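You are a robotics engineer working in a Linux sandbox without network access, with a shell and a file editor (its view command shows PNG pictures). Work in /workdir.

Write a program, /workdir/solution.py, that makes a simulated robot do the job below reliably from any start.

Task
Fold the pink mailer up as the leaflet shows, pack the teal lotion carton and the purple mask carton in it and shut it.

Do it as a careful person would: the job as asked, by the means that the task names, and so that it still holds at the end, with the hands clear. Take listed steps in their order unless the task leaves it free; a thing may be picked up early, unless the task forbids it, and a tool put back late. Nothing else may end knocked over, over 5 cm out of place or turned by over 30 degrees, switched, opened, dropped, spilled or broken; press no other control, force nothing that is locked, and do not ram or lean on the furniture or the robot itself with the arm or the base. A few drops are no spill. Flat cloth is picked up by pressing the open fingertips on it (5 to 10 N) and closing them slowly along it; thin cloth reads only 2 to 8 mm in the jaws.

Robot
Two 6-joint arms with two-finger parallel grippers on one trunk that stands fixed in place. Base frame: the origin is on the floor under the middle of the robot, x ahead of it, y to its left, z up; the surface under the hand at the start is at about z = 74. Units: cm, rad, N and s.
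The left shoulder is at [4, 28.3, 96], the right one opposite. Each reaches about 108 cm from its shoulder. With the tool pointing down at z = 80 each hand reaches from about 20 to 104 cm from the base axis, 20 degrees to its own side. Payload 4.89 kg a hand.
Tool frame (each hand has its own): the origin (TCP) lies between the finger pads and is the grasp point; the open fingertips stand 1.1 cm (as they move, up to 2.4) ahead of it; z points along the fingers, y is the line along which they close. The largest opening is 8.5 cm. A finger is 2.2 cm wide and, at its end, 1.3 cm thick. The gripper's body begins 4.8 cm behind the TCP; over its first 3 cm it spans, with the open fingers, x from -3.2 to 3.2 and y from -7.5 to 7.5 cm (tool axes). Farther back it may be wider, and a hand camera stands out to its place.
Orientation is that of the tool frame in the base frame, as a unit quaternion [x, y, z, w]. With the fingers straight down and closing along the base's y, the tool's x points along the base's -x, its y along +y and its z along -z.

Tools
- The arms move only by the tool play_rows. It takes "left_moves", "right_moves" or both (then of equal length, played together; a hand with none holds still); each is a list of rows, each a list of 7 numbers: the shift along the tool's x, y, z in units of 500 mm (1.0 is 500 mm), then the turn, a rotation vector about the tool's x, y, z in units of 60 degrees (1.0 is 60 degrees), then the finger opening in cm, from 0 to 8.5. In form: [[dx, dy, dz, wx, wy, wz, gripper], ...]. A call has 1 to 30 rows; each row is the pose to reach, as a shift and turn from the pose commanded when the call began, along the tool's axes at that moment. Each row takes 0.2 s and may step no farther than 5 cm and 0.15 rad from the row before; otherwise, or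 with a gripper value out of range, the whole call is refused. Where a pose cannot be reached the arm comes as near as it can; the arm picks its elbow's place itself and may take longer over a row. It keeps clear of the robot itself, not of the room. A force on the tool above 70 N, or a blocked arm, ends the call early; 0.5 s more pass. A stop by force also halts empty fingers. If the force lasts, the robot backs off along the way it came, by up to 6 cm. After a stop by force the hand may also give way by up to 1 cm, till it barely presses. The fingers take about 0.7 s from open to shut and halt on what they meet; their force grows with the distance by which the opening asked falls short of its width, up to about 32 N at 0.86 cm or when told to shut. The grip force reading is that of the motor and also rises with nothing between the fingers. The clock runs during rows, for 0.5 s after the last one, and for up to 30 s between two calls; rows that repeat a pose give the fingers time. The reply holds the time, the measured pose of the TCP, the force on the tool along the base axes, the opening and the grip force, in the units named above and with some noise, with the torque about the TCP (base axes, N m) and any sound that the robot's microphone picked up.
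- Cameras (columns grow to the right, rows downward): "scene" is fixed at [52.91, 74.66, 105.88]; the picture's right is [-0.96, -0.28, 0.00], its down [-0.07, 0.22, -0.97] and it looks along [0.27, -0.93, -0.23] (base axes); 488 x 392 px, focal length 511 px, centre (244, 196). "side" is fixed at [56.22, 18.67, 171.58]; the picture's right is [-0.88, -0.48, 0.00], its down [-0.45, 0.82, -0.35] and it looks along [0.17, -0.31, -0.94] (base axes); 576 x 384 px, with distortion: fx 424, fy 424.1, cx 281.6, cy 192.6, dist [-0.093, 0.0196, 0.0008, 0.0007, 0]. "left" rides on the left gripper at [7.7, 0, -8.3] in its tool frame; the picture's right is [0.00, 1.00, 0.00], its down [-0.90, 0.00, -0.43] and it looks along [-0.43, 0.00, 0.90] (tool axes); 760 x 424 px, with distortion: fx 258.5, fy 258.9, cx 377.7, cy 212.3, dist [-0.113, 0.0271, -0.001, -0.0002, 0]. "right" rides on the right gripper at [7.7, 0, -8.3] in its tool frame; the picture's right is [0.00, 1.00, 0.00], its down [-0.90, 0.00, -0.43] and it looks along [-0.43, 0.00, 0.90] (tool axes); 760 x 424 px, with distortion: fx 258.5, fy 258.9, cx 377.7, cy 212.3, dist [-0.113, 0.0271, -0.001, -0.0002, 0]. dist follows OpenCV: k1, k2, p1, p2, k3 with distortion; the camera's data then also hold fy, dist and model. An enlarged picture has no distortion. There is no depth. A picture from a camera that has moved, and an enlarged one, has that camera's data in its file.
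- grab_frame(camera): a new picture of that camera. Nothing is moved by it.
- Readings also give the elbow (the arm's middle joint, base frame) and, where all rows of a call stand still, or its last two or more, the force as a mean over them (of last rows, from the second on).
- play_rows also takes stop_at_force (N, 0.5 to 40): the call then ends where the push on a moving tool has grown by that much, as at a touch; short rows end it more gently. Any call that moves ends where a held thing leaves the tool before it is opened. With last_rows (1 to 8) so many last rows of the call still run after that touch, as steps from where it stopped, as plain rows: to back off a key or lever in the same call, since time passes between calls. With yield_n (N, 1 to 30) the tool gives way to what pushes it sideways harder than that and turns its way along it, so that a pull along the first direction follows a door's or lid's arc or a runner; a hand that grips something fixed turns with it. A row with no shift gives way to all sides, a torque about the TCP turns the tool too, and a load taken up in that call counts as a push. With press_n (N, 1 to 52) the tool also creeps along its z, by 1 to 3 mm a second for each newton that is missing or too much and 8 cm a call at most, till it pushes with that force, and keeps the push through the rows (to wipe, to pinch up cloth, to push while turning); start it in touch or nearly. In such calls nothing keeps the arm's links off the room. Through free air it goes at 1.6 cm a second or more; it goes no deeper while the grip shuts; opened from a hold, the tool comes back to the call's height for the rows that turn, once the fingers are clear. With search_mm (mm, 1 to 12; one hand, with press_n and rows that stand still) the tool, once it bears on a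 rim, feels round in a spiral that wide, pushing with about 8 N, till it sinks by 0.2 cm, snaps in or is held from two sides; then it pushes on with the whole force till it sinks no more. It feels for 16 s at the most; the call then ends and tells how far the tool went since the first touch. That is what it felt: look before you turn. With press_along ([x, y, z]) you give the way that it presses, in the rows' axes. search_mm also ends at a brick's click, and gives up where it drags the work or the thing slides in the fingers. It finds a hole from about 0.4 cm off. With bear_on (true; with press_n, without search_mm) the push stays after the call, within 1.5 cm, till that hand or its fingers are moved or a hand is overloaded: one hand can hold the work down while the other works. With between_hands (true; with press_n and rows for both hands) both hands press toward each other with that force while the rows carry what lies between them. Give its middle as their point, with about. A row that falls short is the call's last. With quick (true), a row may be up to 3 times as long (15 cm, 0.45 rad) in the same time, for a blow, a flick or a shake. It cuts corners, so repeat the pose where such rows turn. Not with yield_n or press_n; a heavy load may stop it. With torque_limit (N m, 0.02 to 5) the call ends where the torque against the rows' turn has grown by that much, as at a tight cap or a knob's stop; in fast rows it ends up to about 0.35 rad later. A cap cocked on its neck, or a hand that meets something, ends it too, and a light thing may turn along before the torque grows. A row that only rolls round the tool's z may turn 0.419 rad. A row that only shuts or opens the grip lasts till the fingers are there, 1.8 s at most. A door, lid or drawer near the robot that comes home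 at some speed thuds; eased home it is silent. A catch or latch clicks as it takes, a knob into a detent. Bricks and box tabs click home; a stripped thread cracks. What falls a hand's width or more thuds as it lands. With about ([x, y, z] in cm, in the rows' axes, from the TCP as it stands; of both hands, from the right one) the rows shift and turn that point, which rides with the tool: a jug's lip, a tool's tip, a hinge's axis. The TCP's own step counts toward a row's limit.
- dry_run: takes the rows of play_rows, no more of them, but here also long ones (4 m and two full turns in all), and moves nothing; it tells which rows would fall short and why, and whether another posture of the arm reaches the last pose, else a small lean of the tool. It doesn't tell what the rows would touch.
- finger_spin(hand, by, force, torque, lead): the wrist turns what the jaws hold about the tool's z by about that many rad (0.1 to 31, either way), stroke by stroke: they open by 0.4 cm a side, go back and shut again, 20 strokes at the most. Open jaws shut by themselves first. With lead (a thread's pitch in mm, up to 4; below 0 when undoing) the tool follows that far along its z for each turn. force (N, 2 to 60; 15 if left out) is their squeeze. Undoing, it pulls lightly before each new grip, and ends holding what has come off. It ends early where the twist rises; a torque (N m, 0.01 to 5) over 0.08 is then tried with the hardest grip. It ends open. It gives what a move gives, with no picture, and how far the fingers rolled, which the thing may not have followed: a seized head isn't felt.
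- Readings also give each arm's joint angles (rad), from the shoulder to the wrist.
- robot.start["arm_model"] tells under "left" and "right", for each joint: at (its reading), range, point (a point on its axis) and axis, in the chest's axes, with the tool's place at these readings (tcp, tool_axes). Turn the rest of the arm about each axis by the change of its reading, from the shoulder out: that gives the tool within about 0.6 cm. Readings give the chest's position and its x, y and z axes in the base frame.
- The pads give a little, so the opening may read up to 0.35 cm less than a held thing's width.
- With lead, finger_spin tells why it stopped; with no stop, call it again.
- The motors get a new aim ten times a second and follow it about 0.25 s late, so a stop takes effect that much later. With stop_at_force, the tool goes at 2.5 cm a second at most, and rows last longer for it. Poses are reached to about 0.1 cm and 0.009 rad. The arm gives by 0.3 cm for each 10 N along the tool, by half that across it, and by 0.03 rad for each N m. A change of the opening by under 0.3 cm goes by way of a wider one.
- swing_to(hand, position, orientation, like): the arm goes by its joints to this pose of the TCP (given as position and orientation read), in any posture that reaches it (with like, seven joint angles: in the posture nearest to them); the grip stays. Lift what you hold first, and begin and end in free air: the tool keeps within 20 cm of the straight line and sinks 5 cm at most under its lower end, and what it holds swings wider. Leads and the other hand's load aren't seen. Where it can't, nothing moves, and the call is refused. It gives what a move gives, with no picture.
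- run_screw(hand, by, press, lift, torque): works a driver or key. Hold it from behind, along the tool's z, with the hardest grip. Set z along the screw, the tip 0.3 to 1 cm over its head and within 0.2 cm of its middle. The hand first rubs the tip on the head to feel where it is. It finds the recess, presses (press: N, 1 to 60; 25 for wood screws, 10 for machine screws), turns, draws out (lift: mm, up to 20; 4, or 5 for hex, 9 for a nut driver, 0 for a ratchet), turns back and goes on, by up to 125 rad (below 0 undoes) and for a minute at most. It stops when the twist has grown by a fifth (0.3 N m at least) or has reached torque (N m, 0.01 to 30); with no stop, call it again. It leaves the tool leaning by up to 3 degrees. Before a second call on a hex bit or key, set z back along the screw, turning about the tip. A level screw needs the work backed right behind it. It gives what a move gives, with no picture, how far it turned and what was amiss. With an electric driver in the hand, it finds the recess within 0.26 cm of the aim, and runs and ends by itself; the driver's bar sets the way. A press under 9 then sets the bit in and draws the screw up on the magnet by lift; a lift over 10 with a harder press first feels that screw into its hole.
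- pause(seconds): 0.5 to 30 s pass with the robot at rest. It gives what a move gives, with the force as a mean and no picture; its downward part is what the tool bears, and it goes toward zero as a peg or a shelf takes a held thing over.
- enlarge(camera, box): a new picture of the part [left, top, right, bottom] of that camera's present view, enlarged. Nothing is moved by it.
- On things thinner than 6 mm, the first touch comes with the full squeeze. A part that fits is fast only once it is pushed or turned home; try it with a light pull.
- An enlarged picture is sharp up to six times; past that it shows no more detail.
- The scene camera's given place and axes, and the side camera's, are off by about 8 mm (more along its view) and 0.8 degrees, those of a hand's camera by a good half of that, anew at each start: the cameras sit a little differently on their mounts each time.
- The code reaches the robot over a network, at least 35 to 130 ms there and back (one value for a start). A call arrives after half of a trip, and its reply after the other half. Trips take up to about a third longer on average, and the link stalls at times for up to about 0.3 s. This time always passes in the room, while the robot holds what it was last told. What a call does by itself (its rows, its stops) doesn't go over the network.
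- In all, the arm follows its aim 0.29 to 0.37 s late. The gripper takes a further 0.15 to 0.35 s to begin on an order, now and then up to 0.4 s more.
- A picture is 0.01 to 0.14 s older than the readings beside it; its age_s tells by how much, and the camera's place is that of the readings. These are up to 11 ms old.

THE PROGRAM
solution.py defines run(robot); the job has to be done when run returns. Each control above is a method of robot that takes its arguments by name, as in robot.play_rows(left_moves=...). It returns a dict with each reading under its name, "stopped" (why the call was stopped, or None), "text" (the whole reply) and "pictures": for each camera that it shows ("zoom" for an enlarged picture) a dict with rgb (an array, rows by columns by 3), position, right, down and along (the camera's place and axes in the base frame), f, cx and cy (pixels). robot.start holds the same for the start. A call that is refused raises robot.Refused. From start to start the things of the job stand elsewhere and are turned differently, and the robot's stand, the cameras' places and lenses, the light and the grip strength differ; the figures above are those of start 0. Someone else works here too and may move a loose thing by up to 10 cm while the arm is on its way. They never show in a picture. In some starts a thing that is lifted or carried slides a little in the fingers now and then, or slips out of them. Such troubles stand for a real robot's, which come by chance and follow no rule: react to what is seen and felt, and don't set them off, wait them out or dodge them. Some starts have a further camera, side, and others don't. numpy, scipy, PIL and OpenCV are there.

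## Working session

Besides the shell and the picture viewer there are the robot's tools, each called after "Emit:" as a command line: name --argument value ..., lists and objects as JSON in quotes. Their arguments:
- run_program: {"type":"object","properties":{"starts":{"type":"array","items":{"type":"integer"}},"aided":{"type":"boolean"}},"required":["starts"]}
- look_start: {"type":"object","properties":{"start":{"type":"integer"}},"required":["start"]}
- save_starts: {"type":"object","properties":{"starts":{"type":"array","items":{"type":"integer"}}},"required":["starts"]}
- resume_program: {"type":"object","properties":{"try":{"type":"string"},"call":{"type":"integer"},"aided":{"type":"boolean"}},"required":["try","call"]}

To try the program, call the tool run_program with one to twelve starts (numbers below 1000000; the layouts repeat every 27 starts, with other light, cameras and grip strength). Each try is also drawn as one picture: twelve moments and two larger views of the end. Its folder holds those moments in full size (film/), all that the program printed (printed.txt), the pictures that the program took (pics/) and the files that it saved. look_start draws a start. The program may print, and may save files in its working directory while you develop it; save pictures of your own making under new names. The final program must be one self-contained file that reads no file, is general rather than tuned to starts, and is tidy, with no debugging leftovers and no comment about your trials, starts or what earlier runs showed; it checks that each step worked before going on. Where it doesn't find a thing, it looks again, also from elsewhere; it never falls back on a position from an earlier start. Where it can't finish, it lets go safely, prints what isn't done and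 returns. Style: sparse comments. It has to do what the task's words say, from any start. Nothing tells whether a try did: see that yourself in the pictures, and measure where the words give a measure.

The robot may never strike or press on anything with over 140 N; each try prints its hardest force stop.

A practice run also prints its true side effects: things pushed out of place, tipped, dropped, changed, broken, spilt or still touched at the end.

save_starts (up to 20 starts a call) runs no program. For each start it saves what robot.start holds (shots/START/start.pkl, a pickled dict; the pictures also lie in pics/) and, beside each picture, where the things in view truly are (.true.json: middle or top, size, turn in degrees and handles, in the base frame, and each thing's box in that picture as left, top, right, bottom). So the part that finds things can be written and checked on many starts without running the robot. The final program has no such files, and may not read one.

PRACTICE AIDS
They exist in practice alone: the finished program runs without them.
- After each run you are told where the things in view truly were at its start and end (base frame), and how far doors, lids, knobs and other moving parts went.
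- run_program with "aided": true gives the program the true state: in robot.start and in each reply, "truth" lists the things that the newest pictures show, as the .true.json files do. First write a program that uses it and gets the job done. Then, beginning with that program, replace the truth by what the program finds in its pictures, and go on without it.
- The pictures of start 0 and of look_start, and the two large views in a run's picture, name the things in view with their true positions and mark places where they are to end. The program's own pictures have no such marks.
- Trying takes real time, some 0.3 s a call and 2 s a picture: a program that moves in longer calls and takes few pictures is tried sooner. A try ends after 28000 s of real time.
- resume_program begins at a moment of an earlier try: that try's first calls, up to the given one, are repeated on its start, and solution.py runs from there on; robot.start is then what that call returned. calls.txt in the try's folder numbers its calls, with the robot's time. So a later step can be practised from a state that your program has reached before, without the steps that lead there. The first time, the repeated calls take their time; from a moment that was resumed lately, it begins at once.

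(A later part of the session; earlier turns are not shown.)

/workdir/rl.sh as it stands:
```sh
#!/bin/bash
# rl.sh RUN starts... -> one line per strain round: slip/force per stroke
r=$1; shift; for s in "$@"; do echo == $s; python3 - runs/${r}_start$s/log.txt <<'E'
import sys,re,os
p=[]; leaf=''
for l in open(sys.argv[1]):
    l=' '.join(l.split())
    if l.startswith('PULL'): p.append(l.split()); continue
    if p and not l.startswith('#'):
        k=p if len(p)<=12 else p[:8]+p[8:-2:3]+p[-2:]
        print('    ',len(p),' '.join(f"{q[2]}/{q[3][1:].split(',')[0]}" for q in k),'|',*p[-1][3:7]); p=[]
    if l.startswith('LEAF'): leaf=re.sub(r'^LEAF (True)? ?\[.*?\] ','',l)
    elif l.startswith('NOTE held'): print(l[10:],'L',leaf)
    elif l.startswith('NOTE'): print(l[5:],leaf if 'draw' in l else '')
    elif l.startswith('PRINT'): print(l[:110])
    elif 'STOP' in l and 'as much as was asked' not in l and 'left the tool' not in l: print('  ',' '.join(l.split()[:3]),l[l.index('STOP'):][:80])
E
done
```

```bash
cd /workdir; ./rl.sh 071 183 153 175 180 121 | cut -c1-220
```

```text
== 183
draw left front ear 9.9 [0. 0.] [102.77 -12.04] -96.9 [12.1 -0.2]
   #31 t56 slide:1290 STOP stopped in row 8 (left hand): the force on the tool passed its limit at 70 
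   #33 t59 slide:1290 STOP stopped in row 3 (right hand): the force on the tool passed its limit at 70
draw left front ear 3.8 [ 0.06 -0.05] [95.60 -10.32] -92.2 [12.3 0.1]
   #46 t81 slide:1290 STOP stopped in row 9 (right hand): the force on the tool passed its limit at 70
draw left front ear -0.1 [ 0.07 -0.06] [91.19 -8.58] -88.4 [2.1 0.1]
right t 117 [ 61. -20.] [ 0.7 -0. ] skew 30 [-12.5 29.6] str 56 L [92.66 -9.46] -88.7 [12.6 0.4]
soft 
PRINT free the blank from the leaflet: the leaflet is out of reach
   #141 t211 slide:1290 STOP stopped in row 5 (right hand): the force on the tool passed its limit at 70
   #142 t212 slide:1289 STOP stopped in row 3 (right hand): the force on the tool passed its limit at 70
   #155 t229 slide:1290 STOP stopped in row 3 (right hand): the force on the tool passed its limit at 70
   #157 t232 slide:1290 STOP stopped in row 5 (right hand): the force on the tool passed its limit at 70
   #170 t250 slide:1290 STOP stopped in row 5 (right hand): the force on the tool passed its limit at 70
   #171 t251 slide:1289 STOP stopped in row 3 (right hand): the force on the tool passed its limit at 70
   #184 t268 slide:1290 STOP stopped in row 5 (right hand): the force on the tool passed its limit at 70
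   #185 t270 slide:1289 STOP stopped in row 4 (right hand): the force on the tool passed its limit at 70
   #198 t287 slide:1290 STOP stopped in row 4 (right hand): the force on the tool passed its limit at 70
   #200 t290 slide:1290 STOP stopped in row 7 (right hand): the force on the tool passed its limit at 70
   #227 t331 slide:1290 STOP stopped in row 3 (left hand): the force on the tool passed its limit at 70 
   #229 t336 slide:1290 STOP stopped in row 14 (left hand): the force on the tool passed its limit at 70
   #242 t354 slide:1290 STOP stopped in row 12 (right hand): the force on the tool passed its limit at 7
   #244 t357 slide:1290 STOP stopped in row 6 (right hand): the force on the tool passed its limit at 70
PRINT Stopped: could not slide the blank to the edge. Not done: fold the back wall up, fold the front wall up,
== 153
draw left front ear 14.2 [0. 0.] [98.63 -3.48] -86.7 [13.5 2.1]
draw left front ear -0.7 [0.03 0.04] [83.43 2.00] -86.6 [13.8 2.1]
right t 82 [ 56. -17.] [0.9 0.4] skew 19 [-10.7 27.5] str 56 L [84.17 2.02] -87.1 [14.8 2.9]
regrip 
soft 
     13 0:0.2/19 0:0.4/34 0:0.5/41 8:0.6/41 14:0.8/45 6:0.8/48 -2:0.6/55 -9:0.2/58 -1:0.5/48 6:1.3/52 0:0.9/61 | P61,59,-10,7 g0.51 M2.5 A9,-3
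right t 120 [ 55. -14.] [-1.2 0.2] skew 16 [-10.7 27.2] str 56 L [83.42 2.21] -89.7 [14.7 3.1]
hard 
     24 0:0.4/16 0:0.6/30 0:0.6/38 0:0.7/44 0:0.8/51 8:1.0/51 16:1.2/53 18:1.3/54 10:1.3/55 2:0.9/54 10:1.3/55 18:2.3/47 10:2.3/60 10:2.4/60 4:2.0/63 | P63,59,-7,8 g0.57 M2.4 A8,-4
right t 209 [ 51. -15.] [-0.9 0.7] skew 10 [-12.2 28.9] str 56 L [82.88 1.95] -96.2 [13.8 1.1]
hard 
     24 1:0.3/18 1:0.5/32 1:0.6/39 1:0.7/45 1:0.8/52 9:0.6/57 1:0.8/53 -0:1.0/53 8:0.6/62 -0:1.0/51 8:1.0/56 26:0.9/54 2:1.3/57 8:1.2/57 12:1.2/55 | P55,55,-1,17 g0.35 M-1.5 A-2,-2
right t 292 [ 51. -15.] [-1. 0.3] skew 7 [-11.3 29.1] str 56 L [83.65 2.56] -98.7 [15.2 1. ]
hard 
     16 3:0.1/21 3:0.5/33 3:0.5/39 3:0.7/45 3:0.8/52 11:0.5/59 3:0.7/54 11:0.5/58 3:0.8/52 11:1.1/57 3:1.0/54 11:0.9/58 | P58,54,-1,21 g0.31 M-2.2 A-3,-2
right t 377 [ 50. -15.] [-1.1 0.3] skew 9 [-12. 29.] str 56 L [82.16 2.82] -96.9 [15.1 1.1]
hard 
     35 1:0.2/19 1:0.5/33 1:0.5/39 1:0.7/45 1:0.7/52 9:0.6/57 1:0.7/54 9:0.6/58 1:0.8/52 25:0.7/54 10:1.2/56 9:1.1/55 26:1.0/55 2:1.1/55 17:1.3/57 18:1.9/55 1:1.0/60 9:1.4/50 12:1.7/51 | P51,55,-3,14 g0.42 M-1.4 A-1,-2
right t 463 [ 49. -15.] [-0.5 0.4] skew 15 [-12.6 29.8] str 56 L [81.26 3.33] -91.8 [15.3 0.2]
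hard 
     47 0:0.2/19 0:0.5/32 0:0.6/38 0:0.8/44 0:0.9/50 0:1.0/53 8:0.9/57 16:0.8/58 21:1.0/53 -3:1.0/58 11:1.0/56 13:1.2/53 -5:1.4/53 19:1.1/58 5:1.3/56 3:1.4/57 21:1.3/53 -3:1.7/56 11:1.7/57 13:2.2/51 -5:2.1/55 3:2.2/55 7:
right t 551 [ 49. -15.] [-0.9 0.3] skew 0 None str 56 L [86.28 2.78] -106.7 None
PRINT move the purple mask carton aside: the purple mask carton is not in the fingers
draw left front ear 23.0 [ 0.02 -0.01] [100.18 -1.68] -97.4 [20.5 5.3]
PRINT free the blank from the leaflet: something lies on the blank
draw left front ear 23.9 [ 0.05 -0.01] [100.33 -1.49] -98.3 [20.7 6.1]
draw left front ear 1.6 [ 0.04 -0.01] [82.63 15.43] -107.6 [20.9 7. ]
draw left front ear -2.8 [ 0.05 -0.02] [80.24 20.04] -113.9 [20.8 7.7]
right t 786 [ 56. -15.] [-2. 0.2] skew -44 [-10.8 24.5] str 56 L [84.99 19.56] -115.5 [20.9 7.5]
soft 
== 175
draw front 16.3 [0. 0.] [97.25 9.99] -89.8 [16.9 5.2]
draw front -0.9 [ 0.01 -0.01] [81.32 7.08] -99.7 [16.8 5.5]
PRINT free the blank from the leaflet: the card is not between the fingers
draw front 5.0 [-0.01 -0.02] [87.40 2.87] -99.3 [16.9 5.8]
draw front -1.8 [ 0.06 -0.03] [80.47 2.68] -101.3 [16.9 5.8]
left t 126 [56. -5.] [ 4.9 -0.1] skew 33 [-5.8 24.7] str 56 L [84.28 2.29] -101.3 [16.9 6. ]
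regrip 
soft 
     5 -5:0.2/20 -5:0.6/31 -5:0.8/39 -13:0.4/45 -21:0.6/39 | P39,38,2,9 g1.96 M1.2 A2,-0
left t 151 [58. -2.] [ 1.2 -0.4] skew 31 [-5.9 24.7] str 36 L [84.60 1.27] -104.8 [16.8 6. ]
hard 
   #122 t200 strain:1124 STOP stopped in row 7 (left hand): the force on the tool passed its limit at 75 
     22 -4:0.1/20 -4:0.5/32 -4:0.5/39 -4:0.7/45 -4:0.7/53 -4:0.8/59 -8:1.0/63 -12:1.0/61 -16:1.1/60 -17:1.7/47 -5:1.7/48 -9:1.3/54 -5:1.5/53 -1:4.6/3 | P3,-1,-1,3 g0.44 M-0.2 A-3,5
left t 206 [58. -2.] [ 1.3 -0.1] skew 26 [-5.9 25. ] str 30 L [85.96 2.48] -106.8 [17.2 5.9]
hard 
   #168 t277 strain:1124 STOP stopped in row 6 (left hand): the force on the tool passed its limit at 74 
     34 0:0.3/18 0:0.3/35 0:0.4/41 0:0.5/48 0:0.6/53 -4:0.6/58 -8:0.9/52 -12:1.0/54 -16:1.1/53 -8:1.8/37 4:1.2/41 -8:1.2/41 -12:1.6/35 -8:1.4/37 -12:1.5/39 -8:1.5/37 -12:1.6/37 -8:3.9/2 | P2,-1,-0,2 g0.45 M-0.0 A-1,6
left t 283 [58. -2.] [ 1.5 -0.1] skew 21 [-5.9 25.5] str 30 L [88.01 1.87] -112.3 [17.3 5.7]
hard 
   #187 t308 strain:1124 STOP stopped in row 2 (left hand): the force on the tool passed its limit at 70 
     10 0:0.3/18 0:0.4/34 0:0.4/41 0:0.5/48 0:0.7/52 -4:0.8/56 -8:1.2/48 -11:1.2/51 -7:1.4/49 -3:4.2/4 | P4,2,-0,3 g0.32 M0.1 A-1,3
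left t 313 [58. -2.] [ 1.6 -0.1] skew 20 [-5.8 25.6] str 30 L [88.40 1.74] -113.5 [17.4 5.7]
hard 
   #204 t337 strain:1124 STOP stopped in row 3 (left hand): the force on the tool passed its limit at 71 
     8 0:0.3/17 0:0.5/31 0:0.5/40 0:0.6/46 0:0.7/53 -4:0.9/57 -8:1.2/50 -10:1.4/52 | P52,46,2,13 g0.32 M0.1 A2,44
left t 343 [58. -2.] [1.6 0.1] skew 19 [-5.8 25.8] str 30 L [88.56 1.94] -113.6 [17.4 5.5]
hard 
   #212 t349 strain:1117 STOP stopped in row 4 (left hand): the force on the tool passed its limit at 70 
PRINT free the blank from the leaflet: a move was stopped: stopped in row 4 (left hand): the force on the tool
left t 376 [59. -8.] [-0.1 -0.3] skew 23 [-4.9 27.8] str 30 L [88.36 -4.01] -103.5 [17.4 4. ]
regrip 
soft 
     10 0:0.1/20 0:0.2/27 -8:0.1/31 -13:0.1/30 -5:0.3/28 3:0.0/34 -5:0.3/26 -13:0.3/29 -5:0.4/29 -7:0.5/28 | P28,30,4,7 g0.40 M-1.1 A-4,-1
left t 408 [ 57. -11.] [ 3.1 -0.3] skew 17 [-5.1 27.3] str 30 L [89.17 -4.41] -108.0 [16.5 4.3]
hard 
   #259 t422 strain:1137 STOP stopped (left hand): the force on the tool passed its limit at 70 N (the re
     6 0:0.3/18 0:0.4/33 0:0.6/38 0:0.7/44 0:0.9/50 0:1.0/54 | P54,37,-5,10 g0.25 M0.5 A-0,44
left t 428 [ 57. -11.] [ 2.8 -0. ] skew 19 [-5.1 27.7] str 30 L [88.46 -4.36] -105.6 [16.4 3.9]
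hard 
   #272 t440 strain:1124 STOP stopped in row 3 (left hand): the force on the tool passed its limit at 70 
     5 0:0.1/20 0:0.3/35 0:0.4/41 0:0.5/48 0:0.6/54 | P54,37,-4,12 g0.31 M0.1 A-2,43
left t 446 [ 57. -11.] [ 2.6 -0.2] skew 18 [-5.1 27.5] str 30 L [88.72 -5.07] -107.4 [16.3 4.1]
hard 
   #286 t460 strain:1137 STOP stopped (left hand): the force on the tool passed its limit at 70 N (the re
     5 0:0.1/21 0:0.2/36 0:0.4/42 0:0.5/48 0:0.7/51 | P51,33,-2,12 g0.27 M-0.4 A-2,43
left t 467 [ 57. -11.] [ 2.4 -0.2] skew 17 [-5.2 27.4] str 30 L [88.64 -5.18] -107.8 [16.1 4.1]
hard 
   #301 t483 strain:1137 STOP stopped (left hand): the force on the tool passed its limit at 70 N (the re
     5 0:0.1/20 0:0.4/34 0:0.4/41 0:0.6/47 0:0.7/53 | P53,37,-2,11 g0.27 M-0.6 A-4,41
left t 489 [ 57. -11.] [ 2.1 -0.1] skew 17 [-5.1 27.3] str 30 L [88.22 -5.59] -107.8 [15.8 4.2]
hard 
   #314 t501 strain:1124 STOP stopped in row 3 (left hand): the force on the tool passed its limit at 70 
     5 0:0.2/20 0:0.4/33 0:0.6/39 0:0.7/45 0:0.7/53 | P53,33,-5,11 g0.35 M-0.1 A-0,47
left t 507 [ 57. -11.] [ 2. -0.] skew 18 [-5.1 27.5] str 30 L [87.91 -5.90] -107.1 [15.7 4.1]
hard 
   #328 t522 strain:1137 STOP stopped (left hand): the force on the tool passed its limit at 70 N (the re
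     5 0:0.1/21 0:0.3/36 0:0.5/40 0:0.5/47 0:0.6/54 | P54,35,-6,11 g0.25 M0.6 A-1,51
left t 528 [ 57. -11.] [ 1.7 -0.1] skew 21 [-5. 27.8] str 30 L [87.40 -6.04] -104.4 [15.8 3.9]
hard 
   #342 t541 strain:1124 STOP stopped in row 3 (left hand): the force on the tool passed its limit at 70 
     6 0:-0.0/23 0:0.0/30 0:0.1/36 0:0.3/42 0:0.4/49 0:0.5/53 | P53,33,-4,12 g0.29 M0.0 A-1,51
left t 548 [ 57. -11.] [ 1.6 -0.2] skew 22 [-5. 27.9] str 30 L [86.97 -6.00] -102.6 [15.9 3.8]
PRINT Stopped: the blank is stuck fast in the leaflet's stand. Not done: fold the back wall up, fold the front
== 180
PRINT move the teal lotion carton aside: a move was stopped: stopped in row 1 (left hand): the held thing left
draw left front ear 14.3 [0. 0.] [98.59 -3.52] -86.4 [13.4 2.2]
draw left front ear -1.3 [0.02 0.03] [83.13 1.64] -88.4 [14.2 2.3]
right t 84 [ 56. -16.] [1. 0.3] skew 19 [-10.6 27.6] str 56 L [84.47 1.64] -87.6 [14.7 2.9]
regrip 
soft 
     8 0:0.2/20 0:0.6/30 -8:0.3/36 0:0.6/30 8:0.6/31 14:0.6/31 6:0.6/31 -2:1.0/39 | P39,39,-8,6 g1.33 M1.5 A6,-1
right t 114 [ 55. -14.] [-1.1 0.3] skew 17 [-10.7 27. ] str 36 L [82.44 3.45] -87.1 [14.6 3.4]
hard 
   #98 t152 strain:1124 STOP stopped in row 3 (left hand): the force on the tool passed its limit at 70 
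     17 0:-0.0/23 0:-0.0/31 0:0.2/36 0:0.2/43 0:0.3/50 0:0.4/57 4:0.7/58 8:0.9/57 12:1.3/55 13:1.2/65 1:1.1/65 -3:1.1/62 -7:0.6/69 | P69,46,-6,11 g0.42 M0.0 A-0,47
right t 158 [ 54. -14.] [-1.1 0.1] skew 14 [-10.8 27.3] str 36 L [83.30 3.10] -90.6 [14.7 3.1]
hard 
     49 0:0.0/22 0:0.0/39 0:0.2/45 0:0.2/53 0:0.3/59 4:0.4/61 8:0.7/57 4:0.4/66 0:0.7/56 4:1.4/45 0:0.6/64 4:1.5/48 0:0.8/63 4:1.7/51 16:1.9/50 12:2.3/43 -0:1.8/51 4:1.8/51 16:2.0/48 12:2.4/41 -0:1.8/50 4:2.7/36 6:2.8/35
right t 261 [ 54. -14.] [-1.2 -0.1] skew 9 [-11.1 28.1] str 30 L [83.93 6.22] -90.3 [15.1 2.1]
regrip 
hard 
     35 1:0.1/20 1:0.1/38 1:0.1/47 1:0.2/53 5:0.3/55 9:0.5/53 5:0.4/58 1:0.7/51 5:0.7/55 1:0.7/60 5:1.1/55 9:1.3/54 5:1.4/52 17:1.2/57 20:1.9/50 8:1.7/55 5:1.4/54 9:1.5/53 10:1.6/52 | P52,42,-4,11 g0.61 M-1.6 A-1,46
right t 363 [ 56. -14.] [-1. 0.1] skew 10 [-11.3 28.5] str 30 L [84.69 7.66] -88.2 [15.5 1.6]
hard 
     28 0:0.2/20 0:0.4/33 0:0.4/41 0:0.6/47 0:0.6/54 4:0.7/57 8:0.7/56 4:0.9/53 0:0.8/57 4:1.1/50 8:1.0/57 4:1.5/47 0:1.2/57 4:1.5/51 8:1.4/57 10:1.4/56 | P56,42,-4,12 g0.50 M-2.1 A1,46
right t 457 [ 56. -14.] [-1.1 0.1] skew 10 [-11.6 28.7] str 30 L [85.00 7.86] -88.5 [15.8 1.5]
hard 
     23 0:0.1/20 0:0.3/36 0:0.3/43 0:0.4/50 0:0.5/53 4:0.5/56 0:0.8/54 4:0.7/56 0:0.9/54 4:1.0/53 8:1.0/56 4:1.4/51 0:1.0/60 4:1.5/49 8:1.3/55 | P55,40,-1,10 g0.47 M-2.1 A-2,47
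right t 545 [ 56. -14.] [-1.1 0.1] skew 10 [-11.9 28.6] str 30 L [85.32 8.20] -89.3 [15.9 1.4]
hard 
     15 0:0.1/21 0:0.2/37 0:0.1/46 0:0.2/53 4:0.4/54 0:0.4/57 4:0.6/53 0:0.5/57 4:0.8/52 0:0.6/61 0:1.0/54 4:1.2/51 | P51,40,1,11 g0.40 M-2.1 A2,45
right t 623 [ 56. -14.] [-1.1 0. ] skew 8 [-12.2 28.6] str 30 L [85.89 8.34] -91.0 [16.1 1.4]
hard 
     16 2:0.1/21 2:0.4/34 2:0.4/42 2:0.5/48 2:0.5/55 6:0.7/55 2:0.5/59 6:1.0/48 2:0.6/62 6:1.2/49 2:0.8/62 6:1.4/46 | P46,40,-0,10 g0.58 M-2.0 A-1,45
right t 701 [ 56. -14.] [-1.1 0. ] skew 9 [-12.4 28.5] str 30 L [85.78 8.66] -90.8 [16.3 1.5]
hard 
     17 2:0.2/20 2:0.3/35 2:0.4/41 2:0.4/49 2:0.4/54 6:0.7/54 2:0.6/59 1:0.6/56 5:1.0/48 1:0.9/59 5:1.4/49 1:1.0/63 5:1.9/42 | P42,42,0,10 g0.63 M-1.9 A-2,45
right t 782 [ 56. -14.] [-1.2 -0.1] skew 8 [-12.5 28.5] str 30 L [86.19 9.08] -91.8 [16.7 1.4]
hard 
== 121
draw front 16.3 [0. 0.] [97.31 9.85] -89.9 [16.9 5.1]
draw front -0.7 [ 0.01 -0.01] [81.46 6.97] -99.0 [16.8 5.2]
PRINT free the blank from the leaflet: the card is not between the fingers
draw front 4.6 [-0.02 -0.01] [87.01 3.36] -97.7 [16.9 5.6]
draw front -0.3 [ 0.05 -0. ] [81.68 3.63] -97.0 [16.8 5.6]
left t 129 [56. -6.] [5.1 0.4] skew 33 [-6.2 25. ] str 56 L [83.84 3.62] -97.3 [16.9 5.5]
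regrip 
soft 
     9 -6:0.4/17 -6:0.7/29 -6:1.1/37 -14:0.7/41 -6:0.8/31 -3:0.9/30 -11:0.7/35 -3:0.9/29 -11:0.7/35 | P35,34,-0,7 g0.61 M1.5 A3,-0
left t 161 [57. -2.] [ 1.3 -0.1] skew 30 [-6. 24.6] str 32 L [83.89 3.13] -101.6 [16.8 6.1]
hard 
     26 -3:0.1/20 -3:0.3/36 -3:0.3/43 -3:0.5/49 -3:0.6/53 -7:0.8/58 -11:0.8/58 -15:0.9/57 -19:1.1/54 -12:1.8/42 -0:1.8/42 -8:1.7/44 -4:1.9/44 -8:1.6/48 -12:1.6/48 -16:1.7/46 | P46,41,4,11 g1.40 M1.7 A-2,47
left t 222 [57. -2.] [ 1.6 -0. ] skew 26 [-6. 25.4] str 30 L [86.21 1.70] -108.6 [17.3 5.6]
hard 
     19 0:0.2/19 0:0.5/32 0:0.6/38 0:0.6/46 0:0.8/52 -4:1.0/55 -8:1.1/54 -12:1.3/52 -16:1.4/50 -4:1.8/43 4:1.8/44 -8:1.7/45 -12:1.7/45 | P45,41,3,11 g1.38 M1.4 A-2,47
left t 267 [57. -2.] [ 1.7 -0.2] skew 23 [-5.8 25.5] str 30 L [87.21 1.07] -111.9 [17.4 5.7]
hard 
     19 0:0.3/17 0:0.3/35 0:0.4/41 0:0.4/50 0:0.6/52 -4:0.8/56 -8:1.0/52 -12:1.3/48 -13:1.4/45 -1:1.7/41 7:1.3/47 -5:1.5/46 -9:1.6/45 | P45,40,2,10 g1.35 M1.4 A-4,44
left t 319 [57. -2.] [ 1.8 -0.3] skew 21 [-5.9 25.4] str 30 L [87.94 1.38] -113.2 [17.2 5.8]
hard 
     15 0:0.2/19 0:0.6/30 0:0.6/38 0:0.7/45 0:0.7/53 -4:1.1/53 -8:1.2/54 -11:1.4/52 -7:1.7/47 5:1.5/51 -3:1.9/47 -7:2.0/46 | P46,38,2,11 g1.44 M1.3 A-4,47
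left t 365 [57. -2.] [ 2.2 -0.4] skew 19 [-5.8 25.5] str 30 L [88.73 1.41] -114.5 [17.3 5.8]
hard 
   #227 t387 strain:1124 STOP stopped in row 1 (left hand): the force on the tool passed its limit at 70 
     7 0:0.4/16 0:0.6/31 0:0.6/39 0:0.7/45 0:0.9/50 0:0.8/56 -4:4.3/5 | P5,1,-2,6 g0.30 M0.0 A-4,13
left t 393 [57. -2.] [2.1 0.1] skew 13 [-4.5 27.5] str 30 L [91.42 2.47] -117.4 [19.5 4.3]
hard 
   #241 t407 strain:1124 STOP stopped in row 3 (left hand): the force on the tool passed its limit at 70 
     3 0:0.1/21 0:0.4/33 0:0.7/38 | P38,20,-3,12 g0.27 M-0.1 A-2,46
left t 413 [56. -2.] [ 1.2 -0.1] skew 15 [-4.4 27.7] str 30 L [88.76 1.54] -115.5 [19.3 4.1]
regrip 
hard 
   #262 t436 strain:1124 STOP stopped in row 1 (left hand): the force on the tool passed its limit at 70 
     5 0:0.2/20 0:0.6/31 0:0.6/39 0:0.8/43 0:3.7/4 | P4,3,-2,4 g0.27 M-0.1 A1,3
left t 442 [56. -4.] [1.7 0. ] skew 19 [-5.2 27.7] str 30 L [87.65 0.25] -110.8 [17.7 3.9]
hard 
   #275 t453 strain:1124 STOP stopped in row 2 (left hand): the force on the tool passed its limit at 70 
     5 0:-0.1/24 0:-0.0/31 0:0.1/37 0:0.3/42 0:3.1/4 | P4,3,-1,4 g0.35 M-0.2 A1,3
left t 459 [56. -4.] [1.1 0.1] skew 19 [-5.1 27.7] str 30 L [86.86 0.15] -109.5 [17.6 3.9]
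hard 
   #290 t474 strain:1124 STOP stopped in row 3 (left hand): the force on the tool passed its limit at 70 
     7 0:-0.0/23 0:0.2/28 0:0.3/34 0:0.5/38 0:0.5/47 0:0.8/50 0:0.9/53 | P53,36,-9,12 g0.35 M-0.1 A4,44
left t 480 [56. -4.] [0.7 0. ] skew 22 [-5. 27.9] str 30 L [85.97 -0.64] -107.2 [17.4 3.8]
regrip 
hard 
   #311 t504 strain:1124 STOP stopped in row 3 (left hand): the force on the tool passed its limit at 70 
     5 0:-0.0/23 0:0.2/28 0:0.3/34 0:0.4/40 0:0.5/46 | P46,26,-4,13 g0.29 M-0.0 A-0,44
left t 510 [56. -6.] [ 1.1 -0.2] skew 21 [-5. 27.7] str 30 L [86.32 -1.90] -106.7 [17. 3.9]
hard 
   #330 t535 strain:1124 STOP stopped in row 3 (left hand): the force on the tool passed its limit at 71 
     10 0:0.0/22 0:0.2/28 0:0.3/33 0:0.5/39 0:0.5/47 0:0.7/52 -4:1.0/54 -8:1.0/55 -11:1.2/53 -7:1.5/51 | P51,43,-1,12 g0.34 M0.2 A0,46
left t 541 [56. -6.] [ 1. -0.] skew 23 [-4.8 27.5] str 30 L [85.28 -3.04] -106.1 [16.2 4.2]
regrip 
hard 
   #350 t564 strain:1124 STOP stopped in row 3 (left hand): the force on the tool passed its limit at 70 
     4 0:0.2/19 0:0.4/34 0:0.5/40 0:0.6/46 | P46,27,-3,12 g0.31 M0.0 A1,48
left t 569 [56. -8.] [ 1.2 -0.4] skew 22 [-4.9 27.7] str 30 L [85.99 -3.84] -105.0 [16.2 4. ]
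hard 
     50 0:0.0/22 0:0.2/27 0:0.2/35 0:0.4/40 0:0.4/48 0:0.6/52 -4:1.1/52 -8:1.0/55 -12:1.1/54 0:1.8/44 1:1.6/53 -11:1.8/53 -4:2.3/45 5:1.8/53 -7:2.4/43 -3:2.6/43 -7:2.9/44 -8:3.0/44 -4:3.2/44 -8:3.4/44 4:2.5/60 -3:3.7/37 
left t 674 [56. -8.] [ 1.4 -0.1] skew 16 [-5.7 29.3] str 30 L [89.00 -6.55] -113.2 [15.1 2.2]
hard 
   #462 t775 strain:1137 STOP stopped (left hand): the force on the tool passed its limit at 70 N (the re
     34 0:0.2/20 0:0.3/35 0:0.4/41 0:0.6/47 0:0.6/54 -4:1.0/54 -6:1.3/50 -2:1.0/59 2:1.2/53 -2:1.5/56 2:2.0/48 -2:2.3/45 2:2.3/46 -2:2.9/38 2:2.7/40 -2:2.8/41 2:2.7/44 6:2.4/52 | P52,42,2,9 g0.56 M-2.0 A-3,44
left t 781 [56. -8.] [ 1.5 -0.7] skew 18 None str 30 L [92.23 -9.05] -110.2 None
```

```bash
cd /workdir; grep -v PULL runs/071_start183/log.txt | cut -c1-170 | sed -n '85,175p'
```

```text
#69 dry reach_board:1086 left_moves left hand would fall short: row 1, 2, 3 (row 1: joint 3 at its end (1 is at the shoulder); short by 13.7 cm an
#70 dry reach_board:1086 left_moves left hand would fall short: row 1, 2, 3 (row 1: joint 3 at its end (1 is at the shoulder); short by 9.8 cm and
#71 dry reach_board:1086 left_moves left hand would fall short: row 1, 2, 3 (row 1: joint 3 at its end (1 is at the shoulder); short by 13.0 cm an
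#72 dry reach_board:1086 left_moves left hand would fall short: row 1, 2, 3 (row 1: joint 3 at its end (1 is at the shoulder); short by 8.7 cm and
#73 dry reach_board:1086 left_moves left hand would fall short: row 1, 2, 3 (row 1: joint 3 at its end (1 is at the shoulder); short by 12.2 cm an
#74 dry reach_board:1086 left_moves left hand would fall short: row 1, 2, 3 (row 1: joint 3 at its end (1 is at the shoulder); short by 7.9 cm and
#75 dry reach_board:1086 left_moves left hand would fall short: row 1, 2, 3 (row 1: joint 3 at its end (1 is at the shoulder); short by 11.5 cm an
#76 dry reach_board:1086 left_moves left hand would fall short: row 1, 2, 3 (row 1: joint 3 at its end (1 is at the shoulder); short by 6.8 cm and
#77 dry reach_board:1086 left_moves left hand would fall short: row 1, 2, 3 (row 1: joint 3 at its end (1 is at the shoulder); short by 10.7 cm an
#78 dry reach_board:1086 left_moves left hand would fall short: row 1, 2, 3 (row 1: joint 3 at its end (1 is at the shoulder); short by 5.8 cm and
#79 dry reach_board:1086 left_moves left hand would fall short: row 1, 2, 3 (row 1: joint 3 at its end (1 is at the shoulder); short by 9.9 cm and
#80 dry reach_board:1086 left_moves left hand would fall short: row 1, 2, 3 (row 1: joint 3 at its end (1 is at the shoulder); short by 4.7 cm and
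#81 dry reach_board:1086 left_moves left hand would fall short: row 1, 2, 3 (row 1: joint 3 at its end (1 is at the shoulder); short by 9.2 cm and
#82 dry reach_board:1086 left_moves left hand would fall short: row 1, 2, 3 (row 1: joint 3 at its end (1 is at the shoulder); short by 3.6 cm and
#83 dry reach_board:1086 left_moves left hand would fall short: row 1, 2, 3 (row 1: joint 3 at its end (1 is at the shoulder); short by 8.4 cm and
#84 dry reach_board:1086 left_moves left hand would fall short: row 1, 2, 3 (row 1: joint 3 at its end (1 is at the shoulder); short by 2.4 cm and
#85 dry reach_board:1086 left_moves left hand would fall short: row 1, 2, 3 (row 1: joint 3 at its end (1 is at the shoulder); short by 7.6 cm and
#86 dry reach_board:1086 left_moves left hand would fall short: row 1, 2, 3 (row 1: joint 3 at its end (1 is at the shoulder); short by 1.2 cm and
#87 dry reach_board:1086 left_moves left hand would fall short: row 1, 2, 3 (row 1: joint 3 at its end (1 is at the shoulder); short by 6.8 cm and
#88 dry reach_board:1086 left_moves left hand would fall short: row 2, 3 (row 2: joint 3 at its end (1 is at the shoulder); short by 0.4 cm and 0.
#89 dry reach_board:1086 left_moves left hand would fall short: row 1, 2, 3 (row 1: joint 3 at its end (1 is at the shoulder); short by 5.9 cm and
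#90 dry reach_board:1086 left_moves left hand would fall short: row 2, 3 (row 2: joint 3 at its end (1 is at the shoulder); short by 0.4 cm and 0.
#91 dry reach_board:1086 left_moves left hand would fall short: row 1, 2, 3 (row 1: joint 3 at its end (1 is at the shoulder); short by 4.9 cm and
PRINT free the blank from the leaflet: the leaflet is out of reach
#92 t123 retreat:768 l[ 76.9   4.4 100.1] lF[-1.  0. -1.]g8.45 rF[ 1. -1. 10.]g0.30 | [72.2, -16.2, 74.2] -28 t1 B=-1 rfe=1 lfe=100   
#93 t126 retreat:766 r[ 61.2 -19.9  77. ] lF[0. 0. 0.]g8.45 rF[-1. -0.  6.]g2.48 | [72.5, -16.3, 74.2] -27 t1 B=-1 rfe=1 lfe=81   
#94 t129 retreat:768 r[ 62.1 -20.5  99.2] lF[-0.  0. -0.]g8.45 rF[-0. -0. -0.]g2.48 | [72.9, -16.9, 74.2] -26 t1 lfe=55   
#95 t132 stand_by:751 l[57.2 25.9 98.2] r[ 57.3 -25.9  97.8] lF[-1.  0. -0.]g0.01 rF[-0. -0.  0.]g0.00 | [73.1, -17.2, 74.2] -26 t1 lfe=54   
  SEE True n2 q[0.96, 0.95] 0.2s [72.98 -17.40] -25.9 lfe=52 
   TRUE [73.1, -17.3, 74.2] -26 t1 B=-1 lfe=54 ri=1
  LEAF True [0.91] [93.32 -10.34] -86.3  [12.3  0.2]
#98 t134 stand_by:751 l[57.4 25.9 98.2] r[ 57.3 -26.   98. ] lF[ 0.  0. -0.]g0.01 rF[ 0. -0. -0.]g0.00 | [73.2, -17.4, 74.2] -25 t1 B=-1 lfe=54   
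  SEE True n2 q[0.96, 0.96] 0.2s [73.15 -17.57] -25.4 lfe=52 
   TRUE [73.3, -17.5, 74.2] -25 t1 lfe=54 ri=1
  LEAF True [0.92] [93.39 -10.43] -85.7  [12.2  0.2]
#101 t138 push_leaflet:1207 l[90.9  2.3 80.3] r[ 92.3 -23.6  80. ] lF[ 0. -1.  0.]g0.01 rF[-0.  0. -0.]g0.00 | [73.6, -17.9, 74.2] -24 t1 ri=1   
#102 t145 push_leaflet:1208 l[103.9   2.5  80.4] r[ 98.1 -22.6  80.4] lF[-0.  0.  1.]g0.01 rF[-0. -0.  0.]g0.00 | [81.1, -14.4, 74.2] -36 t1 ri=1   
#103 t146 push_leaflet:1210 l[95.8  1.7 88. ] r[ 90.1 -23.   88.2] lF[ 0. -0. -1.]g0.01 rF[ 0. -0.  0.]g0.00 | [81.2, -14.6, 74.2] -36 t1 B=-1 ri=1   
#104 t150 stand_by:751 l[57.7 26.3 98. ] r[ 57.5 -25.8  98.2] lF[-1.  0.  0.]g0.01 rF[-1.  0.  0.]g0.00 | [81.3, -14.9, 74.2] -35 t1 lfe=52   
  SEE True n2 q[0.15, 0.16, 0.97, 0.96] 0.5s [81.11 -15.06] -35.5 lfe=51 
   TRUE [81.3, -14.9, 74.2] -35 t1 lfe=52 ri=1
  LEAF True [1.02] [102.99 -11.68] -97.4  [12.2 -0.1]
#107 t155 flatten:1221 r[ 71.4 -18.1  79.7] lF[0. 0. 1.]g0.01 rF[ 0. -0.  0.]g7.51 | [81.4, -15.3, 74.2] -35 t1 B=-1 lfe=52   
#108 t160 flatten:1222 r[ 70.  -17.3  75.7] lF[-0. -0. -0.]g0.01 rF[-1. -1. 10.]g7.56 | [81.3, -15.3, 74.2] -34 t1 B=-1 rfe=1   
#109 t168 flatten:1223  lF[-0.  0.  0.]g0.01 rF[-1. -1. 10.]g7.61 | [81.4, -15.0, 74.2] -34 t1 B=-1 rfe=1   
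#110 t170 lift_off:1375 r[ 70.2 -17.4  76.9] lF[-0. -0. -0.]g0.01 rF[-1.  0.  0.]g7.42 | [81.4, -15.1, 74.2] -34 t1 lfe=14   STOP stopped in row 4 (right hand): the held 
#111 t171 lift_off:1375 r[ 69.9 -17.3  89.1] lF[-0. -0. -0.]g0.01 rF[0. 1. 0.]g7.42 | [81.5, -15.2, 74.2] -33 t1 lfe=19   
#112 t174 stand_by:751 l[57.4 26.  98.3] r[ 57.2 -25.8  98.2] lF[0. 0. 0.]g0.01 rF[-1. -0.  1.]g0.01 | [81.6, -15.5, 74.2] -33 t1 lfe=21   
  SEE True n2 q[0.96, 0.96] 0.2s [81.41 -15.67] -33.2 lfe=23 
   TRUE [81.6, -15.5, 74.2] -33 t1 lfe=21 ri=1
  LEAF True [1.05] [103.07 -11.58] -93.9  [12.1 -0.3]
#115 t176 stand_by:751 l[57.3 25.9 98.2] r[ 57.4 -25.9  98.1] lF[-0. -0.  0.]g0.01 rF[-0.  0.  0.]g0.01 | [81.7, -15.7, 74.2] -33 t1 lfe=21   
  SEE True n2 q[0.97] 0.1s [81.49 -15.85] -32.9 lfe=21 
   TRUE [81.7, -15.7, 74.2] -33 t1 lfe=21 ri=1
  LEAF True [1.07] [103.17 -11.67] -93.6  [12.  -0.4]
  SEE teal True q[0.64] [75.03 21.57] 128.8 TRUE [74.8, 21.8, 74.9] 128.0
  SEE purple True q[0.6] [79.86 -39.81] -0.3 TRUE [80.3, -40.0, 74.9] 0.0
#118 dry choose_grasp:797 left_moves every row is in reach
#119 t182 pick:809 l[74.8 21.7 85.5] lF[ 1. -0. -0.]g8.04 rF[-0.  0. -0.]g0.01 | [81.9, -16.2, 74.2] -32 t1 lfe=21 teal[74.8, 21.8, 74.9]128t0 purp[80.3, -40.0, 74.9]0t0 
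  SEE teal True q[0.87] [74.97 21.77] 127.9 TRUE [74.8, 21.8, 74.9] 128.0
#121 t183 pick:816 l[74.9 22.2 79.7] lF[-0.  0. -0.]g8.04 rF[-0.  0.  1.]g0.01 | [82.0, -16.3, 74.2] -31 t1 lfe=21 teal[74.8, 21.8, 74.9]128t0 purp[80.3, -40.0, 74.9]0t0 
#122 t185 pick:817 l[74.6 22.2 76.5] lF[ 0.  0. -0.]g8.04 rF[1. 1. 0.]g0.01 | [82.1, -16.5, 74.2] -31 t1 lfe=21 teal[74.8, 21.8, 74.9]128t0 purp[80.3, -40.0, 74.9]0t0  
#123 t187 pick:818 l[74.6 22.2 76.6] lF[-0. -0.  0.]g5.02 rF[-0.  0.  0.]g0.01 | [82.2, -16.7, 74.2] -31 t1 lfe=21 teal[74.9, 21.9, 74.9]128t0 purp[80.3, -40.0, 74.9]0t0 
#124 t188 pick:822 l[74.7 22.1 80. ] lF[0. 0. 0.]g5.02 rF[-1.  1. -1.]g0.01 | [82.2, -16.8, 74.2] -31 t1 lfe=21 teal[75.0, 21.7, 78.4]128t0 purp[80.3, -40.0, 74.9]0t0  
#125 dry <genexpr>:849 left_moves every row is in reach
#126 t191 park:851 l[75.8 27.9 78.1] lF[ 0.  1. -1.]g5.02 rF[ 0.  1. -0.]g0.01 | [82.3, -17.0, 74.2] -30 t1 lfe=21 teal[76.2, 27.9, 76.5]180t0 purp[80.3, -40.0, 74.9]0t0 
#127 t193 park:852 l[75.7 28.  76.7] lF[ 0.  0. -1.]g5.02 rF[0. 1. 1.]g0.01 | [82.4, -17.2, 74.2] -30 t1 lfe=21 teal[76.2, 28.1, 75.0]180t0 purp[80.3, -40.0, 74.9]0t0  
#128 t194 park:854 l[75.7 28.  76.7] lF[-0.  0. -0.]g6.99 rF[ 0. -0.  0.]g0.01 | [82.5, -17.3, 74.2] -30 t1 lfe=21 teal[76.2, 28.0, 74.9]180t0 purp[80.3, -40.0, 74.9]0t0 
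#129 t196 park:855 l[75.6 28.1 90.3] lF[-0. -0. -0.]g6.99 rF[ 0. -1. -1.]g0.01 | [82.5, -17.5, 74.2] -29 t1 lfe=21 teal[76.2, 28.0, 74.9]180t0 purp[80.3, -40.0, 74.9]0t0 
#130 t198 stand_by:751 l[57.1 25.9 98.2] r[ 57.5 -26.   98.1] lF[-1. -0. -0.]g0.00 rF[ 0. -0. -0.]g0.01 | [82.6, -17.7, 74.2] -29 t1 lfe=21   
  SEE True n2 q[0.98] 0.1s [82.44 -17.94] -29.2 lfe=21 
   TRUE [82.6, -17.7, 74.2] -29 t1 lfe=21 ri=1
  LEAF True [1.03] [103.60 -12.35] -89.9  [12.  -0.2]
  SEE teal True q[0.76] [76.18 28.07] -0.6 TRUE [76.2, 28.0, 74.9] 180.0
#133 dry choose_grasp:797 left_moves every row is in reach
#134 dry choose_grasp:797 right_moves every row is in reach
#135 t204 slide:1277 l[86.6  1.1 88.2] r[ 82.7 -29.1  87.7] lF[ 1. -0.  0.]g0.00 rF[ 0. -0.  0.]g0.01 | [82.9, -18.2, 74.2] -28 t1 lfe=21 ri=1   
  SEE True n2 q[0.64] 0.1s [82.89 -18.21] -28.6 lfe=21 
   TRUE [82.9, -18.2, 74.2] -28 t1 lfe=21 ri=1
#138 t206 slide:1284 l[86.7  1.4 79.6] r[ 82.6 -29.1  79.3] lF[ 1. -0. -0.]g0.00 rF[-1.  2. -0.]g0.01 | [83.0, -18.4, 74.2] -28 t1 lfe=21 ri=1   
#139 t207 slide:1285 l[86.8  1.2 77.8] r[ 82.6 -29.   77.3] lF[ 0.  0. -0.]g0.00 rF[-1. -0. -0.]g0.01 | [83.0, -18.5, 74.2] -28 t1 lfe=21 ri=1   
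#140 t209 slide:1289 l[86.7  1.2 76.9] r[ 82.7 -29.   76.8] lF[-3.  1. 11.]g0.00 rF[-1. -1. 15.]g0.01 | [83.2, -18.5, 74.2] -27 t1 B=-2 L=1 rfe=1 lfe=21   
#141 t211 slide:1290 l[85.5  2.3 77. ] r[ 81.4 -28.1  77.2] lF[-0.  0.  1.]g0.00 rF[ 5. -2.  7.]g1.12 | [82.5, -17.8, 74.2] -28 t1 B=-1 rfe=3 lfe=26 ri=1 lw=1   STOP stop
  TEXT stopped in row 5 (right hand): the force on the tool passed its limit at 70 N (the readings are from after the stop); the commanded pose is now the measured one
#142 t212 slide:1289 l[85.1  2.4 77. ] r[ 81.4 -28.   77.1] lF[1. 0. 1.]g0.00 rF[-1. -1.  0.]g0.00 | [82.7, -17.7, 74.2] -28 t1 B=-2 rfe=1 lfe=25 lw=2   STOP stopped in r
  TEXT stopped in row 3 (right hand): the force on the tool passed its limit at 70 N (the readings are from after the stop); the commanded pose is now the measured one
#143 t214 slide:1296 l[85.   2.4 88. ] r[ 81.6 -28.2  87.8] lF[ 0.  0. -1.]g0.00 rF[-0. -1.  0.]g0.00 | [82.8, -17.9, 74.2] -28 t1 B=-1 lfe=22 ri=1   
#144 t217 stand_by:751 l[57.3 25.9 98.1] r[ 57.4 -26.   98. ] lF[-1.  0.  0.]g0.00 rF[-0. -0. -0.]g0.00 | [83.0, -18.2, 74.2] -27 t1 lfe=21   
  SEE True n2 q[0.98] 0.1s [82.82 -18.44] -27.4 lfe=20 
   TRUE [83.0, -18.3, 74.2] -27 t1 B=-1 lfe=21 ri=1
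  LEAF True [0.97] [103.66 -12.12] -87.9  [12.1 -0.1]
```

```bash
cd /workdir; ls runs/071_start183 runs/071_start183/film; cat geo.py; cat dev/core.py
```

```text
runs/071_start183:
calls.txt
film
film.png
job0.pkl
job1.pkl
job10.pkl
job11.pkl
job12.pkl
job2.pkl
job3.pkl
job4.pkl
job5.pkl
job6.pkl
job7.pkl
job8.pkl
job9.pkl
log.txt
pics
printed.txt
solution.py

runs/071_start183/film:
00_0s.png
01_25s.png
02_51s.png
03_69s.png
04_89s.png
05_113s.png
06_145s.png
07_178s.png
08_211s.png
09_251s.png
10_313s.png
11_366s.png
import sys,re,numpy as np,cv2
exec(open('dev/core.py').read()+open('dev/see.py').read())
tiles=[]
for d in sys.argv[1:]:
    d,_,k=d.partition(':'); k=int(k or 0)
    st=[];m=None
    for l in open(f'runs/{d}/log.txt'):
        g=re.match(r'\s+SEE True n\d.*?s \[(\S+) (\S+)\] (\S+)',l) or re.match(r'\s+SURVEY \[.*?\] \[(\S+) (\S+)\] (\S+)',l)
        if g:m=dict(x=float(g[1]),y=float(g[2]),z=74.12,yaw=float(g[3]))
        g=re.match(r'\s+LEAF True \[.*?\] \[(\S+) (\S+)\] (\S+)',l)
        if g:
            lf=dict(x=float(g[1]),y=float(g[2]),z=74,yaw=float(g[3]))
            if m: st.append((m,lf))
    m,lf=st[min(k,len(st)-1)]
    im=np.full((330,420,3),255,np.uint8); P=place_of(lf); s=6
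    px=lambda p:(int(210+s*p[0]),int(80-s*p[1]))
    cv2.rectangle(im,px((-21,0)),px((21,12)),(200,200,200),-1)
    C=MAILER.corners(m)
    for f,first in zip(MAILER.faces({}),MAILER.first):
        cv2.polylines(im,[np.array([px(P.local(c)) for c in C[first:first+len(f)]])],True,(180,0,200),1)
    cv2.putText(im,f'{d}:{k}',(3,322),0,.5,(0,0,0),1)
    tiles.append(im)
while len(tiles)%3: tiles.append(tiles[0]*0)
cv2.imwrite('m.png',np.vstack([np.hstack(tiles[i:i+3]) for i in range(0,len(tiles),3)]))
import re

import cv2
import numpy as np
from scipy.spatial.transform import Rotation as Rot

HANDS = ('left', 'right')
HAND = {-1: 'left', 1: 'right'}
UP = np.array([0., 0., 1.])
DOWN = np.diag([-1., 1., -1.])
SHUT, OPEN = 0., 8.5
CARD = .24


class Trouble(Exception):
    """A step went wrong and may be tried again."""


class Defeat(Exception):
    """A step has run out of tries."""


def vec(*v):
    return np.array(v, float)


def unit(v):
    return np.asarray(v, float) / np.linalg.norm(v)


def sin(deg):
    return np.sin(np.radians(deg))


def cos(deg):
    return np.cos(np.radians(deg))


def wrap(deg):
    return (deg + 180) % 360 - 180


def rotv(v):
    return cv2.Rodrigues(np.asarray(v, float))[0]


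def rz(deg):
    return rotv([0, 0, np.radians(deg)])


def turn_between(a, b):
    return Rot.from_matrix(a.T @ b).as_rotvec()


def split(R):
    """Tool orientation as a lean vector and a roll from straight down."""
    axis = np.cross(UP, -R[:, 2])
    size = np.linalg.norm(axis)
    lean = axis / size * np.arctan2(size, -R[2, 2]) if size > 1e-9 else np.zeros(3)
    Z = rotv(-lean) @ R @ DOWN
    return np.r_[lean[:2], np.arctan2(Z[1, 0], Z[0, 0])]


def join(a):
    return rotv([a[0], a[1], 0]) @ rotv([0, 0, a[2]]) @ DOWN


def tip_length(grip):
    return np.sqrt(5.7 ** 2 - max(grip / 2 - .68, 0) ** 2) - 3.31


def tip(point, R, grip=SHUT):
    """Pose that puts the middle of the fingertips at the point."""
    return point - R[:, 2] * tip_length(grip), R, grip


def against(point, normal, R, grip=SHUT):
    """Pose in which the fingertips just touch the face with this outward normal."""
    x, y, z = np.abs(normal @ R)
    return tip(point + normal * (1.1 * x + grip / 2 * y + max(.75 * y, 1.3 * y - .6 * z)), R, grip)


def shifted(pose, by):
    return pose[0] + by, pose[1], pose[2]


def backed(pose, by):
    return shifted(pose, -by * pose[1][:, 2])


def swung(pose, pivot, axis, deg):
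    R = rotv(axis * np.radians(deg))
    return pivot + R @ (pose[0] - pivot), R @ pose[1], pose[2]


def as_row(start, pose):
    shift, turn = (pose[0] - start[0]) @ start[1] / 50, turn_between(start[1], pose[1]) / np.radians(60)
    return [float(v) for v in (*shift, *turn, np.clip(pose[2], SHUT, OPEN))]


class Place:
    """Frame on the table: x to the right (mirrored for side -1), y ahead, z up."""

    def __init__(self, origin, yaw=-90., side=1):
        self.origin, self.yaw, self.side = np.asarray(origin, float), yaw, side
        self.axes = rz(yaw) @ np.diag([side, 1., 1.])

    def on(self, side):
        return Place(self.origin, self.yaw, side)

    def at(self, *p):
        return self.origin + self.axes @ vec(*p)

    def dir(self, *v):
        return self.axes @ vec(*v)

    def local(self, p):
        return (np.asarray(p) - self.origin) @ self.axes

    def tool(self, toward=0., lean=0., roll=0.):
        """Tool leaning toward an azimuth; at roll 0 its camera is on the near side, at 90 toward +x."""
        axis = np.cross(UP, self.dir(cos(toward), sin(toward), 0))
        return rotv(axis * np.radians(lean)) @ rz(self.yaw + 90 + self.side * roll) @ DOWN


class Arms:
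    def __init__(self, robot):
        self.robot, self.last = robot, robot.start
        self.aim = {}
        for h in HANDS:
            grip = self.opening(h)
            self.aim[h] = (*self.pose(h), min(grip, OPEN) if grip > .45 else SHUT)

    def pose(self, h):
        return vec(*self.last[h + '_position']), Rot.from_quat(self.last[h + '_orientation']).as_matrix()

    def opening(self, h):
        return self.last[h + '_opening']

    def fingertips(self, h):
        p, R, grip = self.aim[h]
        return p + R[:, 2] * tip_length(grip)

    def force(self, h):
        return vec(*self.last.get(h + '_mean force', self.last[h + '_ft_force']))

    def rows(self, ways, step, turn):
        now = {h: self.aim[h] for h in ways}
        rows = {h: [] for h in ways}
        for k in range(max(map(len, ways.values()))):
            goal = {h: w[min(k, len(w) - 1)] for h, w in ways.items()}
            ends = {h: (split(now[h][1]), split(goal[h][1])) for h in ways}
            n = max(max(np.linalg.norm(goal[h][0] - now[h][0]) / step, np.linalg.norm(b - a) * 1.15 / turn)
                    for h, (a, b) in ends.items())
            n = max(1, int(np.ceil(n - 1e-6)))
            for h, (a, b) in ends.items():
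                (p, _, g), (q, _, e) = now[h], goal[h]
                rows[h] += [(p + (q - p) * t, join(a + (b - a) * t), g + (e - g) * t) for t in np.arange(1, n + 1) / n]
            now = goal
        return rows

    def move(self, ways, step=3.5, turn=.14, settle=0, carrying=False, **options):
        """Play waypoints (position, orientation, opening) per hand; returns why it stopped, if it did."""
        rows = {h: r + r[-1:] * settle for h, r in self.rows(ways, step, turn).items()}
        while any(rows.values()):
            moves = {h + '_moves': [as_row(self.aim[h], pose) for pose in r[:30]] for h, r in rows.items()}
            self.last = reply = self.robot.play_rows(**moves, **options)
            stopped, played = reply['stopped'], max(map(len, moves.values()))
            if stopped:
                row = re.search(r'row (\d+)', stopped)
                played = min(played, int(row.group(1))) if row else played
            elif any('out of reach' in key for key in reply):
                stopped = 'out of reach'
            for h, r in rows.items():
                goal = r[played - 1]
                self.aim[h] = (*self.pose(h), goal[2]) if stopped or 'press_n' in options else goal
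            if stopped and 'limit' in stopped:
                self.give_way(*HANDS)
            if stopped and (carrying or 'left the tool' not in stopped):
                return stopped
            if stopped:
                rows = self.rows({h: r[played - 1:] for h, r in rows.items()}, step * 1.01, turn * 1.01)
            else:
                rows = {h: r[played:] for h, r in rows.items()}

    def give_way(self, *hands):
        for h in hands:
            self.aim[h] = (*self.pose(h), self.aim[h][2])

    def rest(self, ways, **options):
        """End in free air, where the measured pose is the commanded one; a press leaves the two apart."""
        self.run(ways, settle=2, **options)
        self.give_way(*ways)
    def run(self, ways, **options):
        stopped = self.move(ways, **options)
        if stopped:
            raise Trouble(f'a move was stopped: {stopped}')

    def go(self, h, *way, **options):
        self.run({h: way}, **options)

    def both(self, left, right, **options):
        self.run({'left': left, 'right': right}, **options)

    def touch(self, h, *way, newtons=3, step=.35):
        return bool(self.move({h: way}, step=step, stop_at_force=newtons))

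    def ease(self, h, *way, short=0.):
        """Move slowly through what should be free air, up to this distance from the end."""
        if self.touch(h, *way, newtons=5, step=1) and np.linalg.norm(self.aim[h][0] - way[-1][0]) > short:
            raise Trouble(f'the {h} hand met something unexpected')

    def reaches(self, h, *way):
        rows = self.rows({h: way}, 60, .8)[h]
        try:
            return 'every row is in reach' in self.robot.dry_run(**{h + '_moves': [as_row(self.aim[h], r) for r in rows]})['text']
        except self.robot.Refused:
            return False

    def grip(self, h, opening):
        self.go(h, (*self.aim[h][:2], opening), settle=1)
        return self.opening(h)

    def shift(self, h, by, **options):
        return self.go(h, shifted(self.aim[h], by), **options)

    def wait(self, seconds):
        self.last = self.robot.pause(seconds=seconds)
        if self.last.get('stopped'):
            self.give_way(*HANDS)
        return self.last.get('stopped')

    def bear(self, h, newtons):
        """Press straight down and keep pressing."""
        along = [float(v) for v in -UP @ self.aim[h][1]]
        self.go(h, self.aim[h], settle=6, press_n=newtons, press_along=along, bear_on=True)
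```

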